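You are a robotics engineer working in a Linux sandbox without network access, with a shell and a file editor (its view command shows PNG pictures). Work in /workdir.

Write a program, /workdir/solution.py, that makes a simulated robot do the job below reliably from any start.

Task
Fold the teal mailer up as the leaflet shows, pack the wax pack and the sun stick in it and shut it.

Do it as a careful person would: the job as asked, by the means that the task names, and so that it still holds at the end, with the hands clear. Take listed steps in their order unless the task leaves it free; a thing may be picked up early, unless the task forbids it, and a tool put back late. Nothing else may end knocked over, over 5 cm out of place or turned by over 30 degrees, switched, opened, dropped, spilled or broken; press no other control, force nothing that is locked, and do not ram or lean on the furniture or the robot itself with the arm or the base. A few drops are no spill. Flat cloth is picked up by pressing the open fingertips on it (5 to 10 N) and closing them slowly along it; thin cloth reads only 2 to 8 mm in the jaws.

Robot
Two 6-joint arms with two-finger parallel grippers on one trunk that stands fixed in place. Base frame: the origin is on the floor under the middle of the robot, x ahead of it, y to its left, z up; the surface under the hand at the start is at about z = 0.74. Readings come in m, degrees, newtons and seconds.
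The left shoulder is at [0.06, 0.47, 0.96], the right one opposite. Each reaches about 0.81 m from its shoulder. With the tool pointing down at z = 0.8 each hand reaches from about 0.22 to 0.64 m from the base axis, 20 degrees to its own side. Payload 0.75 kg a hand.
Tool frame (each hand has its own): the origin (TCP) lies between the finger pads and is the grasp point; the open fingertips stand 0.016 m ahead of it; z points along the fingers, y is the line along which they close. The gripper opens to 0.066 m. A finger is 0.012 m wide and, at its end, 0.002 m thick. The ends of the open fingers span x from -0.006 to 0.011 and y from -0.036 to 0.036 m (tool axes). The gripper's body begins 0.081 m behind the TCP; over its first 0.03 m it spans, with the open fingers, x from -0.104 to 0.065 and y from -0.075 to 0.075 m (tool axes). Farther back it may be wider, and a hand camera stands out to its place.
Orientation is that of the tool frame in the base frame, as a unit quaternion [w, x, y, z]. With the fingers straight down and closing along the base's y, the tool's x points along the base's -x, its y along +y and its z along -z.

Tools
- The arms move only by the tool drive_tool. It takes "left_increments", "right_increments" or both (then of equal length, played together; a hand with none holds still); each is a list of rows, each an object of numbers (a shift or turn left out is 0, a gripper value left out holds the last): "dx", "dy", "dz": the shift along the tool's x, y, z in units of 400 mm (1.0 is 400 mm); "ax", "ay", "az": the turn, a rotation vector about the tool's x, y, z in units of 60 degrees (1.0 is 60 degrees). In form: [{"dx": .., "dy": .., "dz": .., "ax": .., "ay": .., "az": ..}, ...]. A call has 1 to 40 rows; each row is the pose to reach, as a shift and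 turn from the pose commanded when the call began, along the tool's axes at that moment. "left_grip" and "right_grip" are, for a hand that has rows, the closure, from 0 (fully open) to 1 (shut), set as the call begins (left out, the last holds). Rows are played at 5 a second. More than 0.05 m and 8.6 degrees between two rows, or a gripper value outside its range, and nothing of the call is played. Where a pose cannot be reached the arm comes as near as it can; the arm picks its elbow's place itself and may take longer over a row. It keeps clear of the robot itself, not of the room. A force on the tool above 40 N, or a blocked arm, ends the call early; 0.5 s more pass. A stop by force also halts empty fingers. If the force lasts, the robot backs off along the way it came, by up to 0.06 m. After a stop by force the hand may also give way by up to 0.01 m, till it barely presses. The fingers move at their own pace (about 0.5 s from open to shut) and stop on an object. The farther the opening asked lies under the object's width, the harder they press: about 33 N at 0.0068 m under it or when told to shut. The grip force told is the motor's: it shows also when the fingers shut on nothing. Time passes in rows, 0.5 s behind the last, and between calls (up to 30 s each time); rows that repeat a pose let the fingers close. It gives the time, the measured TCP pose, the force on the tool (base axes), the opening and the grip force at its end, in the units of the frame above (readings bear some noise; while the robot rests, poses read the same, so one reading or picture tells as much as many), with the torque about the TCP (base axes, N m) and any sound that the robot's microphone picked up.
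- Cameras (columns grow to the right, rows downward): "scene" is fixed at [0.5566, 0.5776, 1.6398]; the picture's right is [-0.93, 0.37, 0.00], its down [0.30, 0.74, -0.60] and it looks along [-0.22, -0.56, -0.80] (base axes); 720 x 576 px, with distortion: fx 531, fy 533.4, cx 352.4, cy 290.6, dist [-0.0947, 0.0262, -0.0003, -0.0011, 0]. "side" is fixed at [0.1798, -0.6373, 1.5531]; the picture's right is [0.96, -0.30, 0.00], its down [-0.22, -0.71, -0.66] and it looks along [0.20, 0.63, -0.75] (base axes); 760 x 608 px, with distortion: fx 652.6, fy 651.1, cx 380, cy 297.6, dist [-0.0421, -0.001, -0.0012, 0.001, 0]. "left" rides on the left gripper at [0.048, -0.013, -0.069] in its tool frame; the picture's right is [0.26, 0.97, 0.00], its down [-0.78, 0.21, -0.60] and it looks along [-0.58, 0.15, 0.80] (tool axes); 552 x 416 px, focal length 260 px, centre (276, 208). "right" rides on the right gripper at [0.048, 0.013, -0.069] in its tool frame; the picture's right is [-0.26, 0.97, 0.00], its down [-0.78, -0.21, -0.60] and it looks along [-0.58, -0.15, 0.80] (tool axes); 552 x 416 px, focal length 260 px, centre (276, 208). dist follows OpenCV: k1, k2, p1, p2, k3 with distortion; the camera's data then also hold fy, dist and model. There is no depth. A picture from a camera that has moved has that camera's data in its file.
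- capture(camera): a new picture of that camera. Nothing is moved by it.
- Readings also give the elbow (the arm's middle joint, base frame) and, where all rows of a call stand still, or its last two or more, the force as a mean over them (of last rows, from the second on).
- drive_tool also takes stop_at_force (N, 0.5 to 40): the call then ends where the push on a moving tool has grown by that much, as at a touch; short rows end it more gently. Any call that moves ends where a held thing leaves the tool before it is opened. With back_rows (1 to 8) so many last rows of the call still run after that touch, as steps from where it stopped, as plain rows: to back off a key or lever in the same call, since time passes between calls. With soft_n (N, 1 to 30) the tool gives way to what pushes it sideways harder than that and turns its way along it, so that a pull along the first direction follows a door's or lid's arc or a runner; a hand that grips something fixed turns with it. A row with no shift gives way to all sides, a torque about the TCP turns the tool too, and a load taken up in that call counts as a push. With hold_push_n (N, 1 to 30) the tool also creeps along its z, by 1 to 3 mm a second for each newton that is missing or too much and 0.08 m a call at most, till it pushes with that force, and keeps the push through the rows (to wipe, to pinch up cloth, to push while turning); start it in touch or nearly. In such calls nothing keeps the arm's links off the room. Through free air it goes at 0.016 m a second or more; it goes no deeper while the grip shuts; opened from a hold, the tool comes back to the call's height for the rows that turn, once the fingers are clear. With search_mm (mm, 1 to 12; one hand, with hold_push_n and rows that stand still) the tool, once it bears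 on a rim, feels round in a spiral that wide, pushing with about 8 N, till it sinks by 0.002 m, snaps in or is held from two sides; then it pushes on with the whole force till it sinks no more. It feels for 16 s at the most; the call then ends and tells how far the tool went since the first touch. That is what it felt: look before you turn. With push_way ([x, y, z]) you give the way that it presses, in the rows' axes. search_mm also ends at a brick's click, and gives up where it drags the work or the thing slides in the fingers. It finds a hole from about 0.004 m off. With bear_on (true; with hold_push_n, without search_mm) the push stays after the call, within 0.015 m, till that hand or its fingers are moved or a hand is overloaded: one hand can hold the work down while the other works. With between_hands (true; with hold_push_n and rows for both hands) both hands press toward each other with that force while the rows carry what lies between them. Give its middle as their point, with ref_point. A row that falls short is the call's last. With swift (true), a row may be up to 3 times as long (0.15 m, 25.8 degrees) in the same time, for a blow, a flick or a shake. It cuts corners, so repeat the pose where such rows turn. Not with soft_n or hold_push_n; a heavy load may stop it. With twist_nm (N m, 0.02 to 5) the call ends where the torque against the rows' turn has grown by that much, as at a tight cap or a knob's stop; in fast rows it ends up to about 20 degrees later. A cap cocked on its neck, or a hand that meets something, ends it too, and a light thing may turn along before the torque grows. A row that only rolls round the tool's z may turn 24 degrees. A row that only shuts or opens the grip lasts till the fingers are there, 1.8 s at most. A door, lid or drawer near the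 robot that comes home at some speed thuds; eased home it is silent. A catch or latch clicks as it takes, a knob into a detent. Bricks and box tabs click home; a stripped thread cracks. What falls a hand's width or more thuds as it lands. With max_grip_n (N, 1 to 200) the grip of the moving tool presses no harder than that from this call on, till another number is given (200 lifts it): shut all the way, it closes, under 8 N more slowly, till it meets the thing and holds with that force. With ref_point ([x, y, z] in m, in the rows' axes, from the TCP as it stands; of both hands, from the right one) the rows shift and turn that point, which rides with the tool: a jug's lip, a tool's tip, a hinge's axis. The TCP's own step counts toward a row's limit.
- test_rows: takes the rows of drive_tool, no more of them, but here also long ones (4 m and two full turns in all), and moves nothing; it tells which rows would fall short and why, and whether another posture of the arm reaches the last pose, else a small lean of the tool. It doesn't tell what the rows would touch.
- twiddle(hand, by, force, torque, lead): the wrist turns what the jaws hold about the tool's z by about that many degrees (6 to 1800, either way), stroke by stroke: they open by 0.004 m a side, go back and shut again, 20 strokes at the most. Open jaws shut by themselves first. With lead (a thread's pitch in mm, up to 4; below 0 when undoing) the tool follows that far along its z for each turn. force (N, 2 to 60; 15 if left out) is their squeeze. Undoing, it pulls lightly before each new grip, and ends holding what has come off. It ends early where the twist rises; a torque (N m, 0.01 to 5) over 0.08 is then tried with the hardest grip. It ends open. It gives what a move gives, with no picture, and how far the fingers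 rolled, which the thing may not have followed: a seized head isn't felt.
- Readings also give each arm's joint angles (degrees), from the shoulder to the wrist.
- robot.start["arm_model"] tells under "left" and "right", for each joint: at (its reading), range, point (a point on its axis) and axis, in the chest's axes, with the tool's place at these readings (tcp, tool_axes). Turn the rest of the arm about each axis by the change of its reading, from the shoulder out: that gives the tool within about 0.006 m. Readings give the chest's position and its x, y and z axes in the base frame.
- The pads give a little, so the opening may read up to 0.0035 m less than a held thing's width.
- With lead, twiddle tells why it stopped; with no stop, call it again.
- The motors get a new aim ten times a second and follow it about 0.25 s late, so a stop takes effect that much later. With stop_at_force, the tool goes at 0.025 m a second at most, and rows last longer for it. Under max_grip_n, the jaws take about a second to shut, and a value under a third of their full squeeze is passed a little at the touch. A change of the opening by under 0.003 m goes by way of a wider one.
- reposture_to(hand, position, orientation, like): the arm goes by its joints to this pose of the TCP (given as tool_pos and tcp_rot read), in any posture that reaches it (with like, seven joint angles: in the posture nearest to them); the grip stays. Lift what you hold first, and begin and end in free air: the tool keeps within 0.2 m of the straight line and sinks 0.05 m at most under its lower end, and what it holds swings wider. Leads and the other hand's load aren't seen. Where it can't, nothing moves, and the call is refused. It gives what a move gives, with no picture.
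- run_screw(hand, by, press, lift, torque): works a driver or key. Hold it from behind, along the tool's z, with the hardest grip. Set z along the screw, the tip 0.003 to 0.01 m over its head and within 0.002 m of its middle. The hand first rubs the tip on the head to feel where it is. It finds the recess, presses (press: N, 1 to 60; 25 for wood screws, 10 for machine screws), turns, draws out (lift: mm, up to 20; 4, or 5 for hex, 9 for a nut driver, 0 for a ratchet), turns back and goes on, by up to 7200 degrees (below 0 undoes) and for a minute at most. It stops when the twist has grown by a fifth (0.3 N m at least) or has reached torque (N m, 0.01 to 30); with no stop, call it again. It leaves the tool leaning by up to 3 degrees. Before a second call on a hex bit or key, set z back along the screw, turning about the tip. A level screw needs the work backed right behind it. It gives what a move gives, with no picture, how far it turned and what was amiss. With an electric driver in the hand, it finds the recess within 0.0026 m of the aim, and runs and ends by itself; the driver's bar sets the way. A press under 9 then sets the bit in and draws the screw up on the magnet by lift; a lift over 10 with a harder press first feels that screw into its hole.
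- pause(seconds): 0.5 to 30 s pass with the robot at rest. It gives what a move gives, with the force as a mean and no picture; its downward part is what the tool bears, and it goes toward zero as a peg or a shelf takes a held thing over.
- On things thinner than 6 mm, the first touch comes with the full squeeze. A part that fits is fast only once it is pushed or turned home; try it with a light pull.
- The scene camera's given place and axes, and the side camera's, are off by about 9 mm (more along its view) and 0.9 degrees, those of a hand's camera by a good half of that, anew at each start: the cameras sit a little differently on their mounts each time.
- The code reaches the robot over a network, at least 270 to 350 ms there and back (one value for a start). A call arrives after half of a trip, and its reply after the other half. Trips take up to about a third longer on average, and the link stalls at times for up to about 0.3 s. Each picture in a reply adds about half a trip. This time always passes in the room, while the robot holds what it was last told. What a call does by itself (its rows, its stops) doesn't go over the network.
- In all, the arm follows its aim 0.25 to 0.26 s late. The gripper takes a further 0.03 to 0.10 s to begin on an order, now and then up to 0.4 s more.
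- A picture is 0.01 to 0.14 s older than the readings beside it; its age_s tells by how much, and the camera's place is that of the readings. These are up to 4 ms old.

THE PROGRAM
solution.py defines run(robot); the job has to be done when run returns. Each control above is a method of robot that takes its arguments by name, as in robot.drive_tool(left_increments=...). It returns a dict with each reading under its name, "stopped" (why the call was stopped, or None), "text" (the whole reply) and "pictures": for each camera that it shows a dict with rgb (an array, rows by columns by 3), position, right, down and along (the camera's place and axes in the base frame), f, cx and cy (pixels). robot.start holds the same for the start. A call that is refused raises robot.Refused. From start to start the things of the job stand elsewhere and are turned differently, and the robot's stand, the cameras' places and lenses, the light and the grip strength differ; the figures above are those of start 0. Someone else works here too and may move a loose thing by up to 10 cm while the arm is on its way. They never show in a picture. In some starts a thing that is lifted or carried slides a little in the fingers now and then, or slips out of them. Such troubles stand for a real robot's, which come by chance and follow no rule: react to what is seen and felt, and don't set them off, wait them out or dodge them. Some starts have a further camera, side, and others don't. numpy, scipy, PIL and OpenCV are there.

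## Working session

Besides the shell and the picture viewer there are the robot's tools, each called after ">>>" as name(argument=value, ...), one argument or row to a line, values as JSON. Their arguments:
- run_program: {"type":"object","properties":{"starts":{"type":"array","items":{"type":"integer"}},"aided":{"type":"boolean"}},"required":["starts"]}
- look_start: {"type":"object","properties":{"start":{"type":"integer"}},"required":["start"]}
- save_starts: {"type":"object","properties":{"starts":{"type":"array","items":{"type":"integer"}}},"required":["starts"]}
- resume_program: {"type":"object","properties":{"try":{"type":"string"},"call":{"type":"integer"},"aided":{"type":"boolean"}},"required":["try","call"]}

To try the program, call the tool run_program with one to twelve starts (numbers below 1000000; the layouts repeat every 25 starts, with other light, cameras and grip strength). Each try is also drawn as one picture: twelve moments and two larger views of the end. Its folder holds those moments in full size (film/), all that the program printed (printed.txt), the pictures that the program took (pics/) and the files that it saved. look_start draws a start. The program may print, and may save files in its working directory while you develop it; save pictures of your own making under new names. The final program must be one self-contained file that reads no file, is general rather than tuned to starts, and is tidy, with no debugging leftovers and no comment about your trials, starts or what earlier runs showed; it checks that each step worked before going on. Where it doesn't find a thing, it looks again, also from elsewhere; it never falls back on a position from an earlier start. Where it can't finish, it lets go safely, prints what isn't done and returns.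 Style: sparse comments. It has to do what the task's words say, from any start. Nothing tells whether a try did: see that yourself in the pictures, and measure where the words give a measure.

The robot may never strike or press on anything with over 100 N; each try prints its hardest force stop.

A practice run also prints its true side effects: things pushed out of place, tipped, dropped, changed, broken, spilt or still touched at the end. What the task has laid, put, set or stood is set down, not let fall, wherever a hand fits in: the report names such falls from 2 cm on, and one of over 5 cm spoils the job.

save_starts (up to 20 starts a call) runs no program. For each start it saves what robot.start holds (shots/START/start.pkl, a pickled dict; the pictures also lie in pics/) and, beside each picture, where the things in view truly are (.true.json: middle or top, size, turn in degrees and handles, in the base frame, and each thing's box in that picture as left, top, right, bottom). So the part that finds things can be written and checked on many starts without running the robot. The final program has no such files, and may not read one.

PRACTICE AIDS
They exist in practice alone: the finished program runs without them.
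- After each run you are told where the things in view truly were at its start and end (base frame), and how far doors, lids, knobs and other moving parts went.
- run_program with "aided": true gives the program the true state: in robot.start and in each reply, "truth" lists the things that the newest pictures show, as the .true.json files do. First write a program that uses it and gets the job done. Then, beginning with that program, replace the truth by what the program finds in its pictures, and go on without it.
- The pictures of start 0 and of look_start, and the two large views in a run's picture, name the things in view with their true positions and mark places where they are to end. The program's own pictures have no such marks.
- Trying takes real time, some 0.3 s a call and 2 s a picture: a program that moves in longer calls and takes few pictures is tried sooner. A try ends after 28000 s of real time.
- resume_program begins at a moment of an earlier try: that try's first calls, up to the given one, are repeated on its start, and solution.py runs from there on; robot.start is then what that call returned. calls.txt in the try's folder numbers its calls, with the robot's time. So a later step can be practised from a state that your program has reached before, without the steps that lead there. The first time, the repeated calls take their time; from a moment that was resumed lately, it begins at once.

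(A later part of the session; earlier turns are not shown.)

```bash
cd /workdir; cat src/g_walls.py src/h_sides.py
```

```text
PRESSING = (-100, 40, 0)
BRACING = (-90, 40, 0)
EDGEWISE = (-90, 45, -90)
PRISING = (-90, 15, -90)
INSIDE = (0, 10, 180)
OPEN = FULL_WIDTH / MM
FINGER = OPEN / 2
WORK_X = 410
WALLS = {1: 'back', -1: 'front'}
BLANK_MIDDLE = np.array([40.0, 0, 0]) * MM


def moment(angle, length):
    """About what it takes (N mm) to bend a crease of this length so far."""
    return length * 0.0095 * (10 + min(angle, 18 + 0.4 * angle))


def press_down(hand, x, y, force, angles, high):
    hand.go(hand.at((x, y, high), angles), hand.at((x, y, 9), angles), speed=120)
    hand.go(hand.at((x, y, 5), angles), hand.at((x, y, 5), angles, push=-force * UP), speed=30)


def press_spots(job):
    """Points well within the flaps that still lie flat; these slide with a finger, as the floor does not."""
    raised = [hinge for hinge in HINGES if job.folds[hinge] > 12]
    flat = [i for i, name in enumerate(PANELS) if i and not any(hangs_on(name, hinge) for hinge in raised)]
    P = np.mgrid[-96:260:12, -204:205:12, 0:1].reshape(3, -1).T * MM
    if 'back' in raised or 'front' in raised:
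        P = P[(np.abs(P[:, 1]) > 140 * MM) & (np.abs(P[:, 0]) < 20 * MM)]
    ring = 15 * MM * np.array([(cos(a), sin(a), 0) for a in range(0, 360, 30)])
    return P[np.isin(panel_at(P[:, None] + ring), flat).all(1)]


def stroke(job, x):
    """Presses both hands on the card and takes it as far as they can toward lying square, `x` ahead of the robot."""
    start, end, yaw = place(job.frame, BLANK_MIDDLE)[:2], BLANK_MIDDLE[:2] + [x * MM, 0], yaw_of(job.frame)
    way = [(*(start + t * (end - start)), yaw) for t in np.linspace(0, 1, 4)]
    way += [(*end, a) for a in np.linspace(yaw, 0, int(abs(yaw) / 10) + 2)[1:]]
    frames = [on_table(*v) @ nudge([*-BLANK_MIDDLE, 0, 0, 0]) for v in way]
    if len(spots := press_spots(job)) < 2:
        raise Trouble('no flap is left to press on')
    X, Y, _ = np.transpose([place(frame, spots) for frame in frames]) / MM
    ahead = (X > 300) & (X < min(540, job.room(-400, 400) - 70)) & (np.abs(Y) < 230)
    left, right = (ahead & (side * Y > -60) & (np.hypot(X - 60, side * Y - 470) < 610) for side in (1, -1))
    fits = left[:, None] & right & (Y[:, None] - Y > 150)
    reach = np.cumprod(fits, 2).sum(2)
    span = np.hypot(X[:, None, 0] - X[:, 0], Y[:, None, 0] - Y[:, 0])
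    pair = np.unravel_index(np.argmax(np.minimum(reach, 14) - np.abs(span - 290) / 60), reach.shape)
    last = min(reach[pair], 14) - 1
    if last < 1:
        raise Trouble('the mailer lies out of reach')

    def spot(hand, step, z, push=0):
        i = pair[HANDS.index(hand.name)]
        P = np.c_[X[i], hand.side * Y[i], np.full(len(frames), z)]
        along = P[step] - P[max(step - 1, 0)]
        return hand.at(P[step], PRESSING, push=push * (0.35 * along / (np.linalg.norm(along) + 1) - UP), frame=BASE)
    job.together(lambda hand: spot(hand, 0, 60), speed=150)
    job.together(lambda hand: [spot(hand, 0, 10), spot(hand, 0, 5), spot(hand, 0, 5, 10)], speed=60)
    job.together(lambda hand: [spot(hand, step + 1, 5, 10) for step in range(last)], speed=50, hold=1)
    job.together(lambda hand: [spot(hand, last, 7), spot(hand, last, 60)], speed=60)
    job.mailer.frame = frames[last]
    job.together(lambda hand: hand.at((370, 240, 130), PRESSING, frame=BASE), speed=160)
    job.observe()


def square_up(job, x, slack):
    def lies_well():
        dx, dy = job.frame[:2, 3] / MM - [x, 0]
        return abs(dx) < slack and abs(dy) < 25 and abs(yaw_of(job.frame)) < 7
    for _ in range(9):
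        if lies_well():
            return
        for hand in job.hands.values():
            hand.aside(PRESSING, jaws=0)
        stroke(job, x)
    raise Trouble('the mailer does not follow the hands')


def prise_up(hand, x, hinge, length, top):
    """Pushes on the edge of a flat flap, leads it up round its hinge and lets it go."""
    def spot(r, z, inward=0, down=0):
        return hand.at((x, hinge + r, z), PRISING, FINGER, (0, -inward, -down))

    def arc(t, r=length, push=0):
        return spot(r * cos(t), 1.3 + r * sin(t), push * cos(t), push * sin(t))
    hand.go(spot(length + 12, 30), spot(length + 7, 7), speed=120, spin=45, within=1.2)
    hand.go(spot(length + 5, 0.5), spot(length + 5, 0, 0, 6), spot(length, 0, 12, 6), speed=15, hold=1)
    hand.go(*[arc(t, push=12) for t in np.linspace(0, top, 6)], speed=25, hold=1)
    hand.go(arc(top - 2, length + 6), arc(25, length + 22), speed=40)


def beneath(hand, end, t, r, y, angles, below, extra=0):
    """The lower finger beneath the back (end 1) or front wall (end -1), `r` from its foot, raising it by `t` degrees."""
    force = moment(t, 160) / r + extra
    point = end * (49 + r * cos(t) + below * sin(t)), y, max(2.5, 1.3 + r * sin(t) - below * cos(t))
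    return hand.at(point, angles, FINGER, (-end * force * sin(t), 0, force * cos(t)))


def lift_wall(job, hand, end):
    """Bends up the wall's ear, slides a finger under it and lifts the wall off the table."""
    wall, holder = WALLS[end], hand.other
    ear = hand.own(f'{wall} ear')

    def under(t, y, extra=0):
        angles = -90 - end * np.interp(t, (10, 60), (0, 10)), np.interp(t, (10, 50), (58, 64)), -90
        return beneath(hand, end, t, 47, y, angles, 2 + 3 * sin(t), extra)
    if job.folds[ear] < 9:
        press_down(holder, end * 75, 40, 20, (-90 if end > 0 else -105, 40, 0), 40)
        prise_up(hand, end * 75, 80, 45, 36)
        holder.lift(15)
        job.observe({ear: 16})
        if job.folds[ear] < 6:
            raise Trouble(f'the {ear} stayed flat')
    press_down(holder, -24 if end > 0 else -30, 15, 25, (-88, 27, 0), 20)
    angles = (-90, 58, -90)
    hand.go(hand.at((end * 90, 150, 20), angles, FINGER), hand.at((end * 90, 134, 3), angles, FINGER), spin=45, within=1.2)
    hand.go(hand.at((end * 90, 120, 2), angles, FINGER), under(0, 84), speed=30)
    hand.go(*[under(t, np.interp(t, (5, 25), (84, 70))) for t in (10, 20, 30, 45, 67 + 4 * end)], speed=50)
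    hand.go(under(40, 70, -0.5), under(18, 70, -0.5), under(18, 150), speed=80)
    holder.lift(15)
    job.observe({wall: 23})
    if job.folds[wall] < 13:
        raise Trouble(f'the {wall} wall stayed flat')


def crease_back(job, hand):
    def under(t, y=67, extra=0):
        angles = np.interp(t, (80, 150), (-85, -102)), np.interp(t, (0, 40), (58, 68)), np.interp(t, (10, 90), (-90, 0))
        return beneath(hand, 1, t, np.interp(t, (100, 145), (105, 80)), y, angles, 2, extra)
    low = job.folds['back'] - 6
    hand.go(under(low, 160), under(low), speed=80)
    hand.go(*map(under, np.linspace(low, 138, 9)[1:]), speed=50)
    hand.go(under(147, extra=6), speed=30)
    job.let_set(30)
    hand.go(*map(under, (140, 120, 100, 85, 70, 60)), under(60, 160))


def crease_front(job, hand):
    def arc(t, extra=0):
        along, normal = np.array([-cos(t), 0, sin(t)]), np.array([sin(t), 0, cos(t)])
        point = np.array([-49, -15, 1.3]) + (63 * along - [6, 0, 17] if t < 85 else 47 * along - 5 * normal)
        push = (moment(t, 160) / 50 + extra) * normal - 3 * along * (t < 65)
        return hand.at(point, (0, np.interp(t, (20, 90), (18, 25)), 0), push=push)
    angles = (0, 18, 0)
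    hand.aside(angles, jaws=0)
    hand.go(hand.at((-95, 110, 85), angles), hand.at((-114, -15, 65), angles), hand.at((-118, -15, 6), angles), within=1.2)
    hand.go(*map(arc, (20, 35, 48, 60, 75, 90, 105, 120, 135, 144)), speed=40)
    hand.go(arc(147, 5), speed=30)
    job.let_set(25)
    hand.go(*[arc(t, -2) for t in (135, 115, 95, 75, 66)], hand.at((-90, -15, 90), angles),
            hand.at((-80, 130, 110), angles), speed=80)


def raise_wall(job, end):
    """Stands the back (end 1) or front wall up by folding it right over, so that it springs back to upright."""
    wall = WALLS[end]
    hand = job.right if end > 0 and job.room(-330, -120) > job.room(120, 330) + 20 else job.left
    square_up(job, np.clip(job.room(-110, 110) - 293, 345, 360) if end > 0 else WORK_X, 12)
    hand.other.aside(PRESSING, jaws=0)
    hand.aside(EDGEWISE, jaws=OPEN)
    job.observe()
    if job.folds[wall] < 13:
        lift_wall(job, hand, end)
    hand.other.go(hand.other.at((-5, 143, 40), BRACING), jaws=60)
    press_down(hand.other, -5, 143, 25, BRACING, 20)
    (crease_back if end > 0 else crease_front)(job, hand)
    hand.other.lift(40)
    for each in job.hands.values():
        each.aside()
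    job.observe({wall: 85})


def fold_ear(job, hand, end):
    wall = job.folds[WALLS[end]]

    def spot(inside, y, e=0, force=0, r=17):
        t = np.interp(e, (90, 160), (wall, min(wall, 68)))
        along, normal = np.array([end * cos(t), 0, sin(t)]), np.array([-end * sin(t), 0, cos(t)])
        if end > 0:
            angles = np.interp(e, (0, 45, 90, 140), (-90, -80, -68, -61)), 51, np.interp(e, (30, 90, 130), (-45, -65, -80))
        else:
            angles = np.interp(e, (45, 90, 130, 162), (-82, -84, -92, -106)), 53, np.interp(e, (90, 130), (-28, -20))
        point = np.array([end * 49, y, 1.3]) + r * along + inside * normal
        return hand.at((*point[:2], max(point[2], 16)), angles, 0, force * (cos(e) * normal - [0, sin(e), 0]))

    def arc(e):
        s = np.interp(e, (60, 130), (33, 26))
        return spot(s * sin(e) - 1.3 * cos(e) - 5 * np.tanh(3 * cos(e)), 80 + s * cos(e) + 1.3 * sin(e), e, moment(e, 58) / s)
    hand.go(spot(10, 200, r=70), spot(-22, 150, r=25), spot(-22, 115), spin=45, within=2)
    hand.go(*map(arc, (0, 20, 45, 70, 95, 120, 140, 155, 170 if end > 0 else 163)), speed=40)
    job.let_set(10)
    hand.go(*map(arc, (150, 120, 90)), spot(30, 150, 50, r=25), spot(20, 200, 50, r=90), speed=80)


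def unfolded_ears(job, hand):
    return [end for end, wall in WALLS.items() if job.folds[hand.own(f'{wall} ear')] < 65]


def fold_ears(job, hand):
    square_up(job, WORK_X, 28)
    holder = hand.other
    hand.aside((-90, 51, -45), jaws=0)
    holder.aside(INSIDE, jaws=30)
    job.observe()
    holder.go(holder.at((-10, 120, 90), INSIDE))
    press_down(holder, -3, 34, 22, INSIDE, 80)
    for end in unfolded_ears(job, hand):
        fold_ear(job, hand, end)
        if end < 0:
            break
        job.observe({hand.own('back ear'): 92})
    holder.lift(80)
    holder.go(holder.at((-20, 200, 100), INSIDE))
    for each in job.hands.values():
        each.aside()
    job.observe({hand.own('back ear'): 92, hand.own('front ear'): 86})


CLAMPING = (-90, 42, 180)
ROLLING = (0, 22, 180)
SIDE_PANELS = ('outer', 'top', 'inner')


def on_inner_wall(outer, top, inner, r):
    """Point (y, z) on the outside of the inner wall, `r` from its hinge, and the way in which it folds."""
    def toward(angle):
        return np.array([cos(angle), sin(angle)])
    normal = toward(outer + top + inner + 90)
    hinge = np.array([83.2, 1.3]) + 63.2 * toward(outer) + 6.8 * toward(outer + top)
    return hinge + r * toward(outer + top + inner) - 1.3 * normal, normal


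def clamp_front(job, hand):
    """Pinches the front wall, which stands it upright and holds the mailer."""
    x = -49 - 55 * cos(job.folds['front'])
    hand.go(hand.at((x - 10, 110, 110), CLAMPING))
    hand.go(hand.at((x, 40, 80), CLAMPING), hand.at((x, 26, 49), CLAMPING), speed=60, within=1.2)
    hand.grip(0)
    hand.bear(10)
    if hand.arm.width < 0.4 * MM:
        raise Trouble('the front wall is not between the fingers')
    job.mailer.frame = job.frame @ nudge([0.9 * (x + 49) * MM, 0, 0, 0, 0, 0])
    job.mailer.hold({'front': 90})
    job.observe()


def unclamp_front(job, hand):
    job.mailer.held.discard('front')
    hand.bear(0)
    hand.grip(30)
    hand.go(hand.at((-52, 45, 85), CLAMPING), hand.at((-60, 150, 110), CLAMPING))
    hand.aside()


def push_back_upright(job, hand):
    if job.folds['back'] > 84:
        return
    angles = (-112, 50, 90)
    hand.aside(angles, jaws=0)
    behind = 65 + 48 / np.tan(np.radians(max(job.folds['back'], 45)))
    way = [hand.at((behind + 20, 230, 100), angles), hand.at((behind + 20, 170, 70), angles), hand.at((behind, 70, 48), angles)]
    hand.go(*way)
    hand.go(hand.at((55, 70, 48), angles), speed=40)
    hand.go(*way[::-1])
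    hand.aside(EDGEWISE, jaws=OPEN)
    job.observe({'back': 86})


def lift_side(job, hand):
    """Bends up the inner wall, slides a finger under it and lifts the whole side flap."""
    x, angles = -28, (-88, 52, -90)

    def spot(y, z, push=(0, 0)):
        return hand.at((x, y, z), angles, FINGER, (0, *push))
    prise_up(hand, x, 150, 63.7, 36)
    hand.go(spot(230, 16), spot(226, 4), spin=45, within=1.2)
    hand.go(spot(219, 2.5), spot(198, 2.5), speed=50)
    stages = (3, 10, 12), (20, 12, 12), (40, 14, 14), (60, 16, 16), (85, 18, 18)
    hand.go(*[spot(*point, normal) for point, normal in (on_inner_wall(*folds, 44) for folds in stages)], speed=50)
    hand.go(spot(115, 105), spot(165, 95), spot(215, 90))


def roll_side(job, hand):
    """Rolls the lifted flap over the ears with the back of the inner finger."""
    width = 36

    def spot(y, z, push=(0, 0)):
        return hand.at((-2, y, z), ROLLING, width / 2, (0, *push))
    folds = [job.folds[hand.own(panel)] for panel in SIDE_PANELS]
    curled = folds[1] + folds[2] > 60
    y, z = max(on_inner_wall(*folds, r)[0][0] for r in (0, 62)), on_inner_wall(*folds, 15)[0][1] - 10 * curled
    hand.go(hand.at((-22, y + 85, z + 30), ROLLING), spot(y + 35, z), jaws=width)

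    def pressing(outer, top, inner, r, force=2):
        point, normal = on_inner_wall(outer, max(top, folds[1]), max(inner, folds[2]), r)
        if curled and top < 30:
            point, normal = on_inner_wall(outer, 0, 0, -14)
        return spot(*point, force * normal)
    hand.go(pressing(65, 15, 15, 18), pressing(90, 25, 15, 16), pressing(90, 52, 15, 14), pressing(90, 78, 15, 13),
            pressing(90, 95, 18, 13, force=4), speed=25)
    job.let_set(5)
    hand.go(pressing(90, 90, 35, 24), spot(55, 34, (0, -2)), speed=30)


def latch_side(job, hand, clicks):
    """Pinches the doubled wall at its foot and rocks it, so that the tabs drop into their slots."""
    angles = (0, 17, 180)

    def rocked(angle, push=0):
        T, push = hand.at((6, 80, 14), angles, push=-push * UP)
        return about(place(T, TIP), job.frame[:3, 0] * np.radians(hand.side * angle)) @ T, push
    hand.go(hand.at((6, 54, 12), angles, 16), speed=25, jaws=32)
    hand.go(rocked(0), speed=15, hold=3, jaws=0)
    for angle in (11, -6, 14, -6, 16):
        hand.go(rocked(angle, 10), hold=2)
        if job.rig.clicks > clicks:
            break
    hand.go(rocked(0), jaws=25)
    hand.go(hand.at((6, 80, 85), ROLLING), hand.at((-30, 190, 120), ROLLING))


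def side_is_up(job, hand):
    return hand.own('inner') in job.mailer.held and job.folds[hand.own('outer')] > 80


def fold_side(job, hand):
    outer, top, inner = map(hand.own, SIDE_PANELS)
    hand.aside(EDGEWISE, jaws=OPEN)
    hand.other.aside(CLAMPING, jaws=33)
    job.observe()
    clamp_front(job, hand.other)
    push_back_upright(job, hand)
    if job.folds[outer] < 25:
        lift_side(job, hand)
        job.observe({outer: 44, top: 9, inner: 9})
    if job.folds[outer] < 25:
        raise Trouble('the side flap stayed down')
    stood, clicks = job.folds[outer] > 84, job.rig.clicks
    hand.aside(ROLLING)
    roll_side(job, hand)
    latch_side(job, hand, clicks)
    if stood or job.rig.clicks > clicks:
        job.mailer.hold({top: 82, inner: 98, hand.own('front ear'): 90, hand.own('back ear'): 90})
    hand.aside()
    job.observe({outer: 90, top: 82, inner: 98})
    if side_is_up(job, hand.other):
        push_back_upright(job, hand)
    unclamp_front(job, hand.other)
```

```bash
cd /workdir; cat src/i_items.py src/j_lid.py src/z_run.py
```

```text
PACKING = (0, 14, 180)
PARKED = (440, 440)
PARKED_HEADING = 50


def seek(job, item):
    """Finds the item in the latest pictures, else by looking over the table with the hands."""
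    if item.find(job.pictures):
        return
    for point in ((330, 300, 230), (430, 380, 230), (330, 200, 230)):
        for hand in job.hands.values():
            hand.aside((0, 0, 0))
            hand.go(hand.at(point, (0, 0, 0), frame=BASE), speed=160)
        job.observe()
        if item.find(job.pictures):
            return
    raise Trouble(f'the {item.name} is not to be seen')


def grasp_of(hand, item, tilts):
    """The item's frame, turned end for end if that suits the wrist, and the tool's angles in it."""
    easy = hand.arm.solve(hand.at((*PARKED, 60), (PARKED_HEADING, 14, 180), frame=BASE)[0], hand.arm.aimed)
    found = []
    for rank, tilt in enumerate(tilts):
        for frame in (item.frame, item.frame @ nudge([0, 0, 0, 0, 0, np.pi])):
            angles = (0, tilt, 180)
            try:
                low, high = (hand.at((2, 0, z), angles, frame=frame)[0] for z in (8, 110))
                q = np.degrees([hand.arm.solve(T, easy) for T in (low, high)])
            except Trouble:
                continue
            awkward = (q[:, 4].min() < 18 or np.abs(q[:, 5]).max() > 165) + 2 * hand.job.is_cramped(low)
            found.append((1000 * awkward + 60 * rank + abs(q[0, 5] - np.degrees(easy[5])), frame, angles))
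    if not found:
        raise Trouble(f'the {item.name} is out of reach')
    return min(found, key=lambda grasp: grasp[0])[1:]


def level_way(start, end):
    """A straight way along which the tool keeps its lean."""
    angle = turn_of(end[0][:3, :3] @ start[0][:3, :3].T)
    return [(pose(start[0][:3, 3] + t * (end[0] - start[0])[:3, 3], turn(t * angle) @ start[0][:3, :3]), NO_PUSH)
            for t in np.linspace(0, 1, 6)]


def pick(job, hand, item, tilts, jaws=OPEN):
    """Grips the item across its width, looking again on the way down; returns its frame and the tool's angles."""
    hand.aside(PACKING, jaws=jaws)
    frame, angles = grasp_of(hand, item, tilts)
    heights = [110, 45]
    for _ in range(6):
        hand.go(hand.at((2, 0, heights[0]), angles, frame=frame), speed=130, spin=50, swing=heights[0] > 100)
        if not item.find([job.rig.look(hand.name)]):
            raise Trouble(f'the {item.name} is no longer there')
        aimed, (frame, angles) = frame, grasp_of(hand, item, tilts)
        shift, angle = gap(aimed, frame)
        if shift > 12 * MM or angle > 15:
            heights = [110, 45]
        elif not (heights := heights[1:]):
            break
    else:
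        raise Trouble(f'the {item.name} does not stay in place')
    hand.go(hand.at((2, 0, 30), angles, frame=frame), hand.at((2, 0, 8), angles, frame=frame), speed=60, within=1.5)
    hand.grip(0, rows=7, max_grip_n=20)
    if abs(hand.arm.width - item.size[1]) > 5 * MM:
        hand.grip(jaws, max_grip_n=200)
        hand.lift(100)
        raise Trouble(f'the {item.name} is not between the fingers')
    job.rig.carrying = True
    return frame, angles


def release(job, hand, width):
    job.rig.carrying = False
    hand.grip(width, max_grip_n=200)


def nearest_hand(job, item):
    return job.left if item.frame[1, 3] > 0 else job.right


def is_parked(item):
    x, y = item.frame[:2, 3] / MM
    return abs(y) > 405 and 300 < x < 520


def park(job, item):
    """Puts the item where neither the card nor the hands pass."""
    seek(job, item)
    hand = nearest_hand(job, item)
    frame, angles = pick(job, hand, item, (14, 0, 28))
    over, down = [hand.at((*PARKED, z), (PARKED_HEADING, *angles[1:]), frame=BASE) for z in (20, 7.5)]
    hand.go(*level_way(hand.at((2, 0, 20), angles, frame=frame), over), down, speed=80, hold=1)
    release(job, hand, OPEN)
    hand.lift(100)
    hand.aside()
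    job.observe()
    seek(job, item)


def corners_in_mailer(job, item):
    return place(inv(job.frame) @ item.frame, item.corners)[:, :2] / MM


def is_packed(job, item):
    return np.all(np.abs(corners_in_mailer(job, item)) < (52, 57))


def pack(job, item):
    job.observe()
    seek(job, item)
    inside = np.all(np.abs(corners_in_mailer(job, item).mean(0)) < (49, 80))
    hand = nearest_hand(job, item)
    hand.other.aside(PACKING)
    frame, angles = pick(job, hand, item, (14,), item.size[1] / MM + 14 if inside else OPEN)
    y = hand.side * item.slot

    def held(z):
        T, push = hand.at((6, y, z), PACKING)
        return about(place(T, TIP), job.frame[:3, 0] * np.radians(5) * np.sign(item.slot)) @ T, push
    if inside:
        hand.go(hand.at((2, 0, 22), angles, frame=frame), held(22), speed=40, within=1.2)
    else:
        hand.go(*level_way(hand.at((2, 0, 20), angles, frame=frame), hand.at((0, 170, 22), PACKING)))
        hand.go(hand.at((0, 150, 92), PACKING), held(92), held(22), speed=80, within=1.2)
    hand.go(held(10.5), speed=30, hold=1)
    release(job, hand, item.size[1] / MM + 4)
    hand.go(held(100))
    if not item.find([job.rig.look(hand.name)]):
        raise Trouble(f'the {item.name} is not in the mailer')
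    hand.go(hand.at((-10, 150, 120), PACKING))
    hand.aside()


SIDELONG = (-90, 67, 180)
ASTRIDE = 34


def lid_x(job, z):
    """Where the standing lid is at this height."""
    return 49 + 63 * cos(job.folds['back']) - (z - 64) * cos(lid_gape(job))


def lid_gape(job):
    return 180 - job.folds['back'] - job.folds['lid']


def grip_lid(job, hand):
    x, angles = lid_x(job, 151), (-90, 52, 180)
    hand.go(hand.at((x, 170, 190), angles), jaws=60)
    hand.go(hand.at((x, 70, 170), angles), hand.at((x, 10, 151), angles), speed=80, within=2)
    hand.grip(0)
    hand.bear(15)


def on_wing(job, hand, angle, width):
    point = lid_x(job, 106) - 40 * sin(angle) + 3.6 * cos(angle) - 1.2, 72 + 40 * cos(angle) + 3.5 * sin(angle), 106
    return hand.at(point, SIDELONG, width / 2, (-cos(angle), -sin(angle), 0))


def fold_wing(job, hand):
    """Sweeps the wing round with one finger and pinches it flat on the lid, which then stays held."""
    x, width = lid_x(job, 106), 56
    hand.go(hand.at((x + 22, 170, 150), SIDELONG, width / 2), spin=45, jaws=width)
    hand.go(hand.at((x + 18, 112, 106), SIDELONG, width / 2), within=2)
    hand.go(*[on_wing(job, hand, angle, width) for angle in (0, 25, 50, 75, 100, 125, 150, 165)], speed=40)
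    hand.go(hand.at((x - 1.5, 32, 106), SIDELONG), speed=45, hold=4, jaws=0)
    hand.bear(15)


def release_wing(job, hand):
    hand.bear(0)
    hand.go(on_wing(job, hand, 130, 60), speed=60, jaws=60)
    hand.go(on_wing(job, hand, 95, 60), on_wing(job, hand, 60, 60), hand.at((lid_x(job, 106) - 5, 170, 150), SIDELONG))
    hand.aside()


def fold_tuck(job, hand):
    x = lid_x(job, 158.5)

    def turned(fold, y=49, z=191):
        T, push = hand.at((x, y, z), (-90, 76, 180))
        return about(place(job.frame, np.array([x, 0, 158.5]) * MM), -job.frame[:3, 1] * np.radians(fold)) @ T, push
    hand.bear(0)
    hand.go(hand.at((x, 60, 185), (-90, 60, 180)), turned(0), jaws=26, within=2)
    hand.grip(0)
    hand.go(*map(turned, (20, 40, 60, 80, 100, 118)), spin=40)
    job.let_set(3)
    hand.go(*map(turned, (100, 85, 70)), spin=40)
    hand.grip(30, rows=2)
    hand.go(turned(70, 140, 215))


def square_wing(job, hand):
    """Eases an overfolded wing back to a right angle between the nearly shut jaws."""
    angles, x = (0, 58, 180), lid_x(job, 116)
    hand.aside(PACKING, jaws=33)
    hand.go(hand.at((x - 85, 170, 150), angles), hand.at((x - 85, 65, 140), angles), hand.at((x - 62, 65, 116), angles), spin=45)
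    hand.go(hand.at((x - 36, 65, 114), angles), speed=50)
    hand.go(hand.at((x - 36, 71, 114), angles), within=1.2)
    hand.grip(5, rows=2)
    hand.grip(20, rows=1)
    hand.go(hand.at((x - 70, 71, 122), angles), hand.at((x - 85, 170, 150), angles))
    hand.aside(PACKING)


def flaps_are_in(job):
    return min(job.folds['left wing'], job.folds['right wing']) > 82 and job.folds['tuck'] > 45


def fold_flaps(job):
    left, right = job.left, job.right
    for hand in (left, right):
        hand.aside(SIDELONG)
    job.observe()
    tuck_is_flat = job.folds['tuck'] <= 45
    if tuck_is_flat:
        grip_lid(job, right)
    fold_wing(job, left)
    if tuck_is_flat:
        fold_tuck(job, right)
    fold_wing(job, right)
    for hand in (right, left):
        release_wing(job, hand)
    job.observe({'left wing': 103, 'right wing': 101, 'tuck': 66})
    for hand in (left, right):
        if job.folds[hand.own('wing')] > 96:
            square_wing(job, hand)
    job.observe({'left wing': 93, 'right wing': 93})


def hold_wall(hand):
    angles = (-90, 48, 90)
    hand.go(hand.at((-15, 130, 100), angles), hand.at((-15, 81, 76), angles), within=1.2)
    hand.go(hand.at((-15, 81, 67), angles), hand.at((-15, 81, 67), angles, push=-12 * UP), speed=30)


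def on_lid(job, hand, gape, inset, forward, off=2.5, push=1.0):
    """The rear finger on the lid, `inset` from its ridge, with the lid `gape` degrees open."""
    normal = np.array([sin(gape), cos(gape)])
    x, z = [np.interp(gape, (80, 90), (49, lid_x(job, 64))), 64] + (94.5 - inset) * np.array([-cos(gape), sin(gape)]) + off * normal
    angles = leaning(forward, np.interp(gape, (30, 90), (15, 32)))
    return hand.at((x, 20, z), angles, ASTRIDE / 2, (-push * normal[0], 0, -push * normal[1]))


def astride(job, hand, gape, fold):
    """One finger on the lid and the other on the tuck, bending it in by `fold` degrees."""
    forward = np.interp(gape, (25, 50, 90), (28, 8, -8))
    inset = (2.5 + ASTRIDE * sin(gape - fold + forward) - 2.5 * cos(fold)) / -sin(fold)
    return on_lid(job, hand, gape, inset, forward)


def shut_lid(job):
    hand, holder = job.left, job.right
    holder.aside((-90, 48, 90), jaws=0)
    hand.aside(leaning(0, 45), jaws=ASTRIDE)
    job.observe()
    hold_wall(holder)
    gape = lid_gape(job)
    if gape > 25:
        hand.go(hand.at((20, 170, 225), leaning(0, 45)), on_lid(job, hand, gape, -38, -8, 7), spin=45, within=2)
        hand.go(on_lid(job, hand, gape, -16, -8, 7), on_lid(job, hand, gape, 8, -8, 5), speed=30)
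        stages = (78, 110), (66, 118), (54, 124), (42, 124), (34, 122), (27, 114)
        hand.go(*[astride(job, hand, *stage) for stage in stages if stage[0] < gape],
                on_lid(job, hand, 22, 26, 10), speed=30)
    else:
        hand.go(hand.at((-20, 100, 140), leaning(0, 15)), on_lid(job, hand, gape + 10, 22, -4))
    hand.go(on_lid(job, hand, 16, 22, -4), on_lid(job, hand, 7, 22, -8), on_lid(job, hand, -1, 22, -8, push=6), speed=20)
    job.let_set(25)
    for each in (hand, holder):
        each.lift(60)
        each.aside()
    job.observe({'lid': 180 - job.folds['back'], 'tuck': 90, 'left wing': 90, 'right wing': 90})


def stages(job):
    """What is to be done, in the leaflet's order: name, step, and the test that it is done."""
    yield 'finding the mailer', partial(survey, job), lambda: all(item.frame is not None for item in job.items)
    for item in job.items:
        yield f'making room for the {item.name}', partial(park, job, item), partial(is_parked, item)
    yield 'raising the back wall', partial(raise_wall, job, 1), lambda: job.folds['back'] > 55
    yield 'raising the front wall', partial(raise_wall, job, -1), lambda: job.folds['front'] > 55
    for hand in (job.left, job.right):
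        yield f'folding the {hand.name} ears', partial(fold_ears, job, hand), lambda hand=hand: not unfolded_ears(job, hand)
    for hand in (job.right, job.left):
        yield f'folding the {hand.name} side', partial(fold_side, job, hand), partial(side_is_up, job, hand)
    for item in job.items:
        yield f'packing the {item.name}', partial(pack, job, item), partial(is_packed, job, item)
    yield 'folding the wings and the tuck', partial(fold_flaps, job), partial(flaps_are_in, job)
    yield 'shutting the lid', partial(shut_lid, job), lambda: lid_gape(job) < 4


def work(job):
    plan = list(stages(job))
    for index, stage in enumerate(plan):
        if not job.attempt(*stage):
            print('Not done:', '; '.join(name for name, *_ in plan[index:]))
            return
    print('The mailer is folded, packed and shut.')


def run(robot):
    work(Job(robot))
```

```bash
cd /workdir; cat src/c_sight.py src/d_things.py
```

```text
class Picture:
    def __init__(self, camera, data):
        self.camera = camera
        self.rgb = cv2.GaussianBlur(data['rgb'].astype(np.float32), (0, 0), 0.7)
        self.focal = np.array([data['f'], data.get('fy', data['f'])])
        self.centre = np.array([data['cx'], data['cy']])
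        self.dist = data.get('dist')
        u, _, v = np.linalg.svd(np.column_stack([data['right'], data['down'], data['along']]))
        self.told = pose(data['position'], u @ v)
        self.pose = self.told
        self.joints = None
        self.wood = None

    def project(self, P, C=None):
        C = self.pose if C is None else C
        q = (P - C[:3, 3]) @ C[:3, :3]
        xy = np.clip(q[..., :2] / np.maximum(q[..., 2:], 1e-4), -50, 50)
        if self.dist is not None:
            k1, k2, p1, p2, k3 = self.dist
            x, y = np.moveaxis(np.clip(xy, -1.5, 1.5), -1, 0)
            r2 = x * x + y * y
            k = 1 + r2 * (k1 + r2 * (k2 + r2 * k3))
            xy = np.stack([x * k + 2 * p1 * x * y + p2 * (r2 + 2 * x * x),
                           y * k + 2 * p2 * x * y + p1 * (r2 + 2 * y * y)], -1)
        return xy * self.focal + self.centre

    def sample(self, uv):
        uv = uv.astype(np.float32)
        return cv2.remap(self.rgb, uv[..., 0], uv[..., 1], cv2.INTER_LINEAR, borderValue=0)

    def top_view(self, x, y, z=TABLE):
        X, Y = np.meshgrid(x, y)
        return self.sample(self.project(np.stack([X, Y, np.full_like(X, z)], -1)))

    def normals(self, P, along, outward, C=None):
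        """Pixels of points on edges, and the unit normals there that point outward."""
        uv = self.project(P, C)
        t = self.project(P + MM * along, C) - uv
        n = np.c_[t[:, 1], -t[:, 0]] / (np.linalg.norm(t, axis=1, keepdims=True) + 1e-9)
        return uv, n * np.sign(np.sum(n * (self.project(P + MM * outward, C) - uv), 1))[:, None]

    def edges(self, uv, n, reach, level, inside, outside):
        """Along each normal, the nearest place where `level` falls from an inside to an outside colour."""
        k = 6
        s = np.arange(-reach - 4, reach + 4.1, 0.5)
        rgb = self.sample(uv[:, None] + n[:, None] * s[None, :, None])
        d = level(rgb)
        high, low = d[:, :-2 * k], d[:, 2 * k:]
        e = d[:, k:-k] - (high + low) / 2
        good = inside(rgb[:, :-2 * k]) & outside(rgb[:, 2 * k:])
        good &= d[:, k - 2:-k - 2] - d[:, k + 2:-k + 2] > 0.35 * (high - low)
        at = s[k:-k - 1] + 0.5 * e[:, :-1] / np.maximum(e[:, :-1] - e[:, 1:], 1e-6)
        cost = np.where(good[:, :-1] & (e[:, :-1] > 0) & (e[:, 1:] <= 0), np.abs(at), 1e3)
        i, j = np.arange(len(uv)), cost.argmin(1)
        return uv + n * at[i, j, None], cost[i, j] <= reach


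def greenness(rgb):
    return rgb[..., 1] - rgb[..., 0]


def is_teal(rgb):
    r, g, b = np.moveaxis(rgb, -1, 0)
    return (g - r > 0.13 * (g + r) + 1) & (b < 1.25 * g)


def is_warm(rgb):
    r, g, b = np.moveaxis(rgb, -1, 0)
    return (r - g > 0.03 * (g + r)) & (r > 55) & (r > 1.15 * b)


def tint(rgb):
    """Redness, blueness and brightness on a logarithmic scale."""
    r, g, b = np.log(np.moveaxis(rgb, -1, 0) + 4)
    return np.stack([r - g, b - g, g], -1)


def wood_tint(picture):
    view = picture.top_view(np.arange(0.3, 0.56, 4 * MM), np.arange(-0.45, 0.45, 4 * MM))
    return np.median(tint(view[is_warm(view)]), 0)


def colours(rgb, wood):
    """Masks of the colours that matter, told from the table's wood as this camera sees it."""
    red, blue, light = np.moveaxis(tint(rgb) - wood, -1, 0)
    lit = light > -1.0
    masks = {'orange': lit & (red > 0.14) & (blue < -0.18),
             'white': (light > -0.55) & (blue > 0.16) & (red > -0.45),
             'blue': lit & (blue > 0.42) & (red < -0.45),
             'wood': lit & (np.abs(red) < 0.14) & (np.abs(blue) < 0.15)}
    masks['teal'] = is_teal(rgb) & ~masks['blue']
    return {name: mask.astype(np.float32) for name, mask in masks.items()}


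def soft(residual, scale):
    return np.sign(residual) * scale * np.sqrt(np.log1p((residual / scale) ** 2))


def find_blank(pictures, near=None):
    """Rough pose of the flat blank, by matching its shape in top views of the table."""
    cell = 4 * MM
    x, y = np.arange(-0.15, 0.95, cell), np.arange(-0.65, 0.65, cell)
    votes = np.zeros((len(y), len(x)), np.float32)
    for picture in pictures:
        view = picture.top_view(x, y)
        votes += is_teal(view).astype(np.float32) - is_warm(view)
    grid = np.arange(-70, 71) * cell
    shape = np.float32(flat_mask(grid, grid) > 0)
    shape = 1.6 * shape - 0.6 * cv2.dilate(shape, np.ones((13, 13)))
    best = (-np.inf, None)
    for yaw in np.arange(-180, 180, 3.0) if near is None else near + np.arange(-15, 16, 1.5):
        turned = cv2.warpAffine(shape, cv2.getRotationMatrix2D((70, 70), -yaw, 1), shape.shape)
        _, score, _, (col, row) = cv2.minMaxLoc(cv2.matchTemplate(votes, turned, cv2.TM_CCORR))
        if score > best[0]:
            best = (score, on_table(x[col + 70], y[row + 70], yaw))
    return best[1], best[0] / np.sum(shape > 0)


def view_of_blank(picture, blank, reaches=(24, 14, 8, 4, 3)):
    """The camera's pose in the flat blank's frame, its weight matrix and the number of edge points."""
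    P, N = RIM_POINT[RIM_FREE], RIM_NORMAL[RIM_FREE]
    start, v = inv(blank) @ picture.pose, np.zeros(6)
    P = P + np.outer(np.sum(N * (start[:3, 3] - P), 1) < 0, UP) * 0.7 * MM
    for reach in reaches:
        uv, n = picture.normals(P, np.cross(UP, N), N, start @ nudge(v))
        seen, ok = picture.edges(uv, n, reach, greenness, is_teal, is_warm)

        def misfit(v):
            r = np.sum((picture.project(P[ok], start @ nudge(v)) - seen[ok]) * n[ok], 1)
            return np.r_[0.5 * soft(r, max(0.7, reach / 5)), v[:3] / 0.02, v[3:] / 0.08]
        fit = least_squares(misfit, v, x_scale=0.01, max_nfev=12)
        v = fit.x
    spread = inv(fit.jac.T @ fit.jac) + np.diag([0.3 * MM] * 3 + [0.001] * 3) ** 2
    return start @ nudge(v), np.linalg.cholesky(inv(spread)).T, int(np.sum(np.abs(fit.fun[:-6]) < 0.45))


def finger_edges(width):
    """Points, directions and outward sides of the fingertips' silhouette, in the tool frame."""
    a, b = np.array([8.84, 0.16, 17.0]) * MM, np.array([-1.37, 0.0, 17.0]) * MM
    back, inner = np.array([0.18, 0.48, -1]), np.array([-0.35, 0.09, -1])
    rows = [(a + t * back, back, [1, 0.5, 0.5]) for t in np.linspace(0.003, 0.028, 12)]
    rows += [(b + t * inner, inner, [-1, -0.5, 0.3]) for t in np.linspace(0.003, 0.04, 12)]
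    rows += [(a + t * (b - a), unit(b - a), [0, -0.5, 1]) for t in np.linspace(0.25, 0.75, 6)]
    P, along, outward = (np.array(column, float) for column in zip(*rows))
    return [np.vstack([A, A * [1, -1, 1]]) for A in (P + [0, width / 2, 0], along, outward)]


def camera_on_hand(picture, mount, width):
    """The hand camera's true pose in the tool frame, from the open fingertips that it sees."""
    P, along, outward = finger_edges(width)
    v = np.zeros(6)
    for reach in (45, 35, 25, 15, 10, 6, 4, 3):
        uv, n = picture.normals(P, along, outward, mount @ nudge(v))
        seen, ok = picture.edges(uv, n, reach, lambda c: -c[..., 1],
                                 lambda c: c[..., 1] < 55, lambda c: c[..., 1] > 65)

        def misfit(v):
            r = np.sum((picture.project(P[ok], mount @ nudge(v)) - seen[ok]) * n[ok], 1)
            return np.r_[0.7 * soft(r, max(1, reach / 4)), v[:3] / [0.003, 0.003, 0.007], v[3:] / 0.005]
        fit = least_squares(misfit, v, x_scale=0.01, max_nfev=12)
        v = fit.x
    return v if np.sum(np.abs(fit.fun[:-6]) < 0.5) >= 0.75 * len(P) else None


CELL = 4 * MM
TABLE_X, TABLE_Y = np.arange(0.1, 0.85, CELL), np.arange(-0.62, 0.62, CELL)


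def find_leaflet(pictures):
    """Places on the table that the leaflet stands on or hides."""
    votes = 0
    for picture in pictures:
        seen = colours(picture.top_view(TABLE_X, TABLE_Y), picture.wood)
        votes = votes + seen['white'] - seen['wood']
    mask = np.uint8((votes > 0) & (TABLE_X > 0.5))
    count, labels, stats, _ = cv2.connectedComponentsWithStats(cv2.morphologyEx(mask, cv2.MORPH_OPEN, np.ones((3, 3))))
    rows, cols = np.nonzero(np.isin(labels, [i for i in range(1, count) if stats[i, cv2.CC_STAT_AREA] > 400]))
    return np.c_[TABLE_X[cols], TABLE_Y[rows]]


def outline_score(picture, votes, polygons):
    """Sum of the votes inside the picture of these polygons."""
    uv = [picture.project(P) for P in polygons if np.min((P - picture.pose[:3, 3]) @ picture.pose[:3, 2]) > 15 * MM]
    if not uv:
        return 0.0
    low = np.maximum(np.min([p.min(0) for p in uv], 0), 0).astype(int)
    high = np.maximum(np.max([p.max(0) for p in uv], 0) + 2, 0).astype(int)
    window = votes[low[1]:high[1], low[0]:high[0]]
    if not window.size:
        return 0.0
    mask = np.zeros(window.shape, np.uint8)
    for p in uv:
        cv2.fillConvexPoly(mask, cv2.convexHull(np.int32((p - low) * 16)), 1, shift=4)
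    return float(np.sum(window * mask))


def climb(score, v, steps, rounds):
    """Coordinate search for the best score, with ever finer steps."""
    v, best = np.array(v, float), score(v)
    for scale in 0.5 ** np.arange(rounds):
        for _ in range(12):
            before = best
            for step in np.vstack([np.diag(steps), -np.diag(steps)]) * scale:
                if (trial := score(v + step)) > best:
                    v, best = v + step, trial
            if best == before:
                break
    return v, best


class Item:
    """A block, its top coloured in parts: (colour, from, to) along its length."""

    def __init__(self, name, size, parts, slot):
        self.name, self.size, self.parts, self.slot = name, np.array(size) * MM, parts, slot
        self.corners = np.array([(x, y, z) for x in (-0.5, 0.5) for y in (-0.5, 0.5) for z in (0, 1)]) * self.size
        self.frame = None

    def patterns(self, yaw):
        x, y = np.meshgrid(*[np.arange(-15, 16) * CELL] * 2)
        u, v = x * cos(yaw) + y * sin(yaw), y * cos(yaw) - x * sin(yaw)
        out = np.maximum(np.abs(u) - self.size[0] / 2, np.abs(v) - self.size[1] / 2)
        masks = [(out < 0) & (u > a * self.size[0]) & (u < b * self.size[0]) for _, a, b in self.parts]
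        masks.append((out > 6 * MM) & (out < 18 * MM))
        return [np.float32(mask / mask.sum()) for mask in masks]

    def search(self, picture):
        """Best match in a top view: score, x, y, yaw."""
        seen = colours(picture.top_view(TABLE_X, TABLE_Y, TABLE + self.size[2]), picture.wood)
        layers = [seen[colour] for colour, *_ in self.parts]
        layers.append((1 + seen['wood'] + seen['teal']) / 2 - np.sum(layers, 0) / 2)
        found = []
        for yaw in range(0, 360, 10):
            *parts, ground = [np.maximum(cv2.filter2D(layer, -1, pattern, borderType=cv2.BORDER_CONSTANT), 0)
                              for layer, pattern in zip(layers, self.patterns(yaw))]
            score = np.prod(parts, 0) ** (1 / len(parts)) * ground ** 2
            _, best, _, (col, row) = cv2.minMaxLoc(score)
            found.append((best, TABLE_X[col], TABLE_Y[row], yaw))
        return max(found)

    def find(self, pictures):
        """Sets the item's frame from the pictures; tells whether they show it."""
        match, *v = max(self.search(picture) for picture in pictures)
        self.match = match
        if match < 0.36:
            return False
        votes = []
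        for picture in pictures:
            seen = colours(picture.rgb, picture.wood)
            votes.append(sum(seen[colour] for colour, *_ in self.parts) - seen['wood'] - seen['teal'])

        def score(v):
            block = [place(on_table(*v), self.corners)]
            return sum(outline_score(picture, vote, block) for picture, vote in zip(pictures, votes))
        self.frame = on_table(*climb(score, v, (4 * MM, 4 * MM, 6), 4)[0])
        return True


def items():
    return [Item('sun stick', (74, 34, 18), [('white', -0.5, 0.2), ('blue', 0.2, 0.5)], -27),
            Item('wax pack', (70, 48, 20), [('orange', -0.5, 0.5)], 23)]
```

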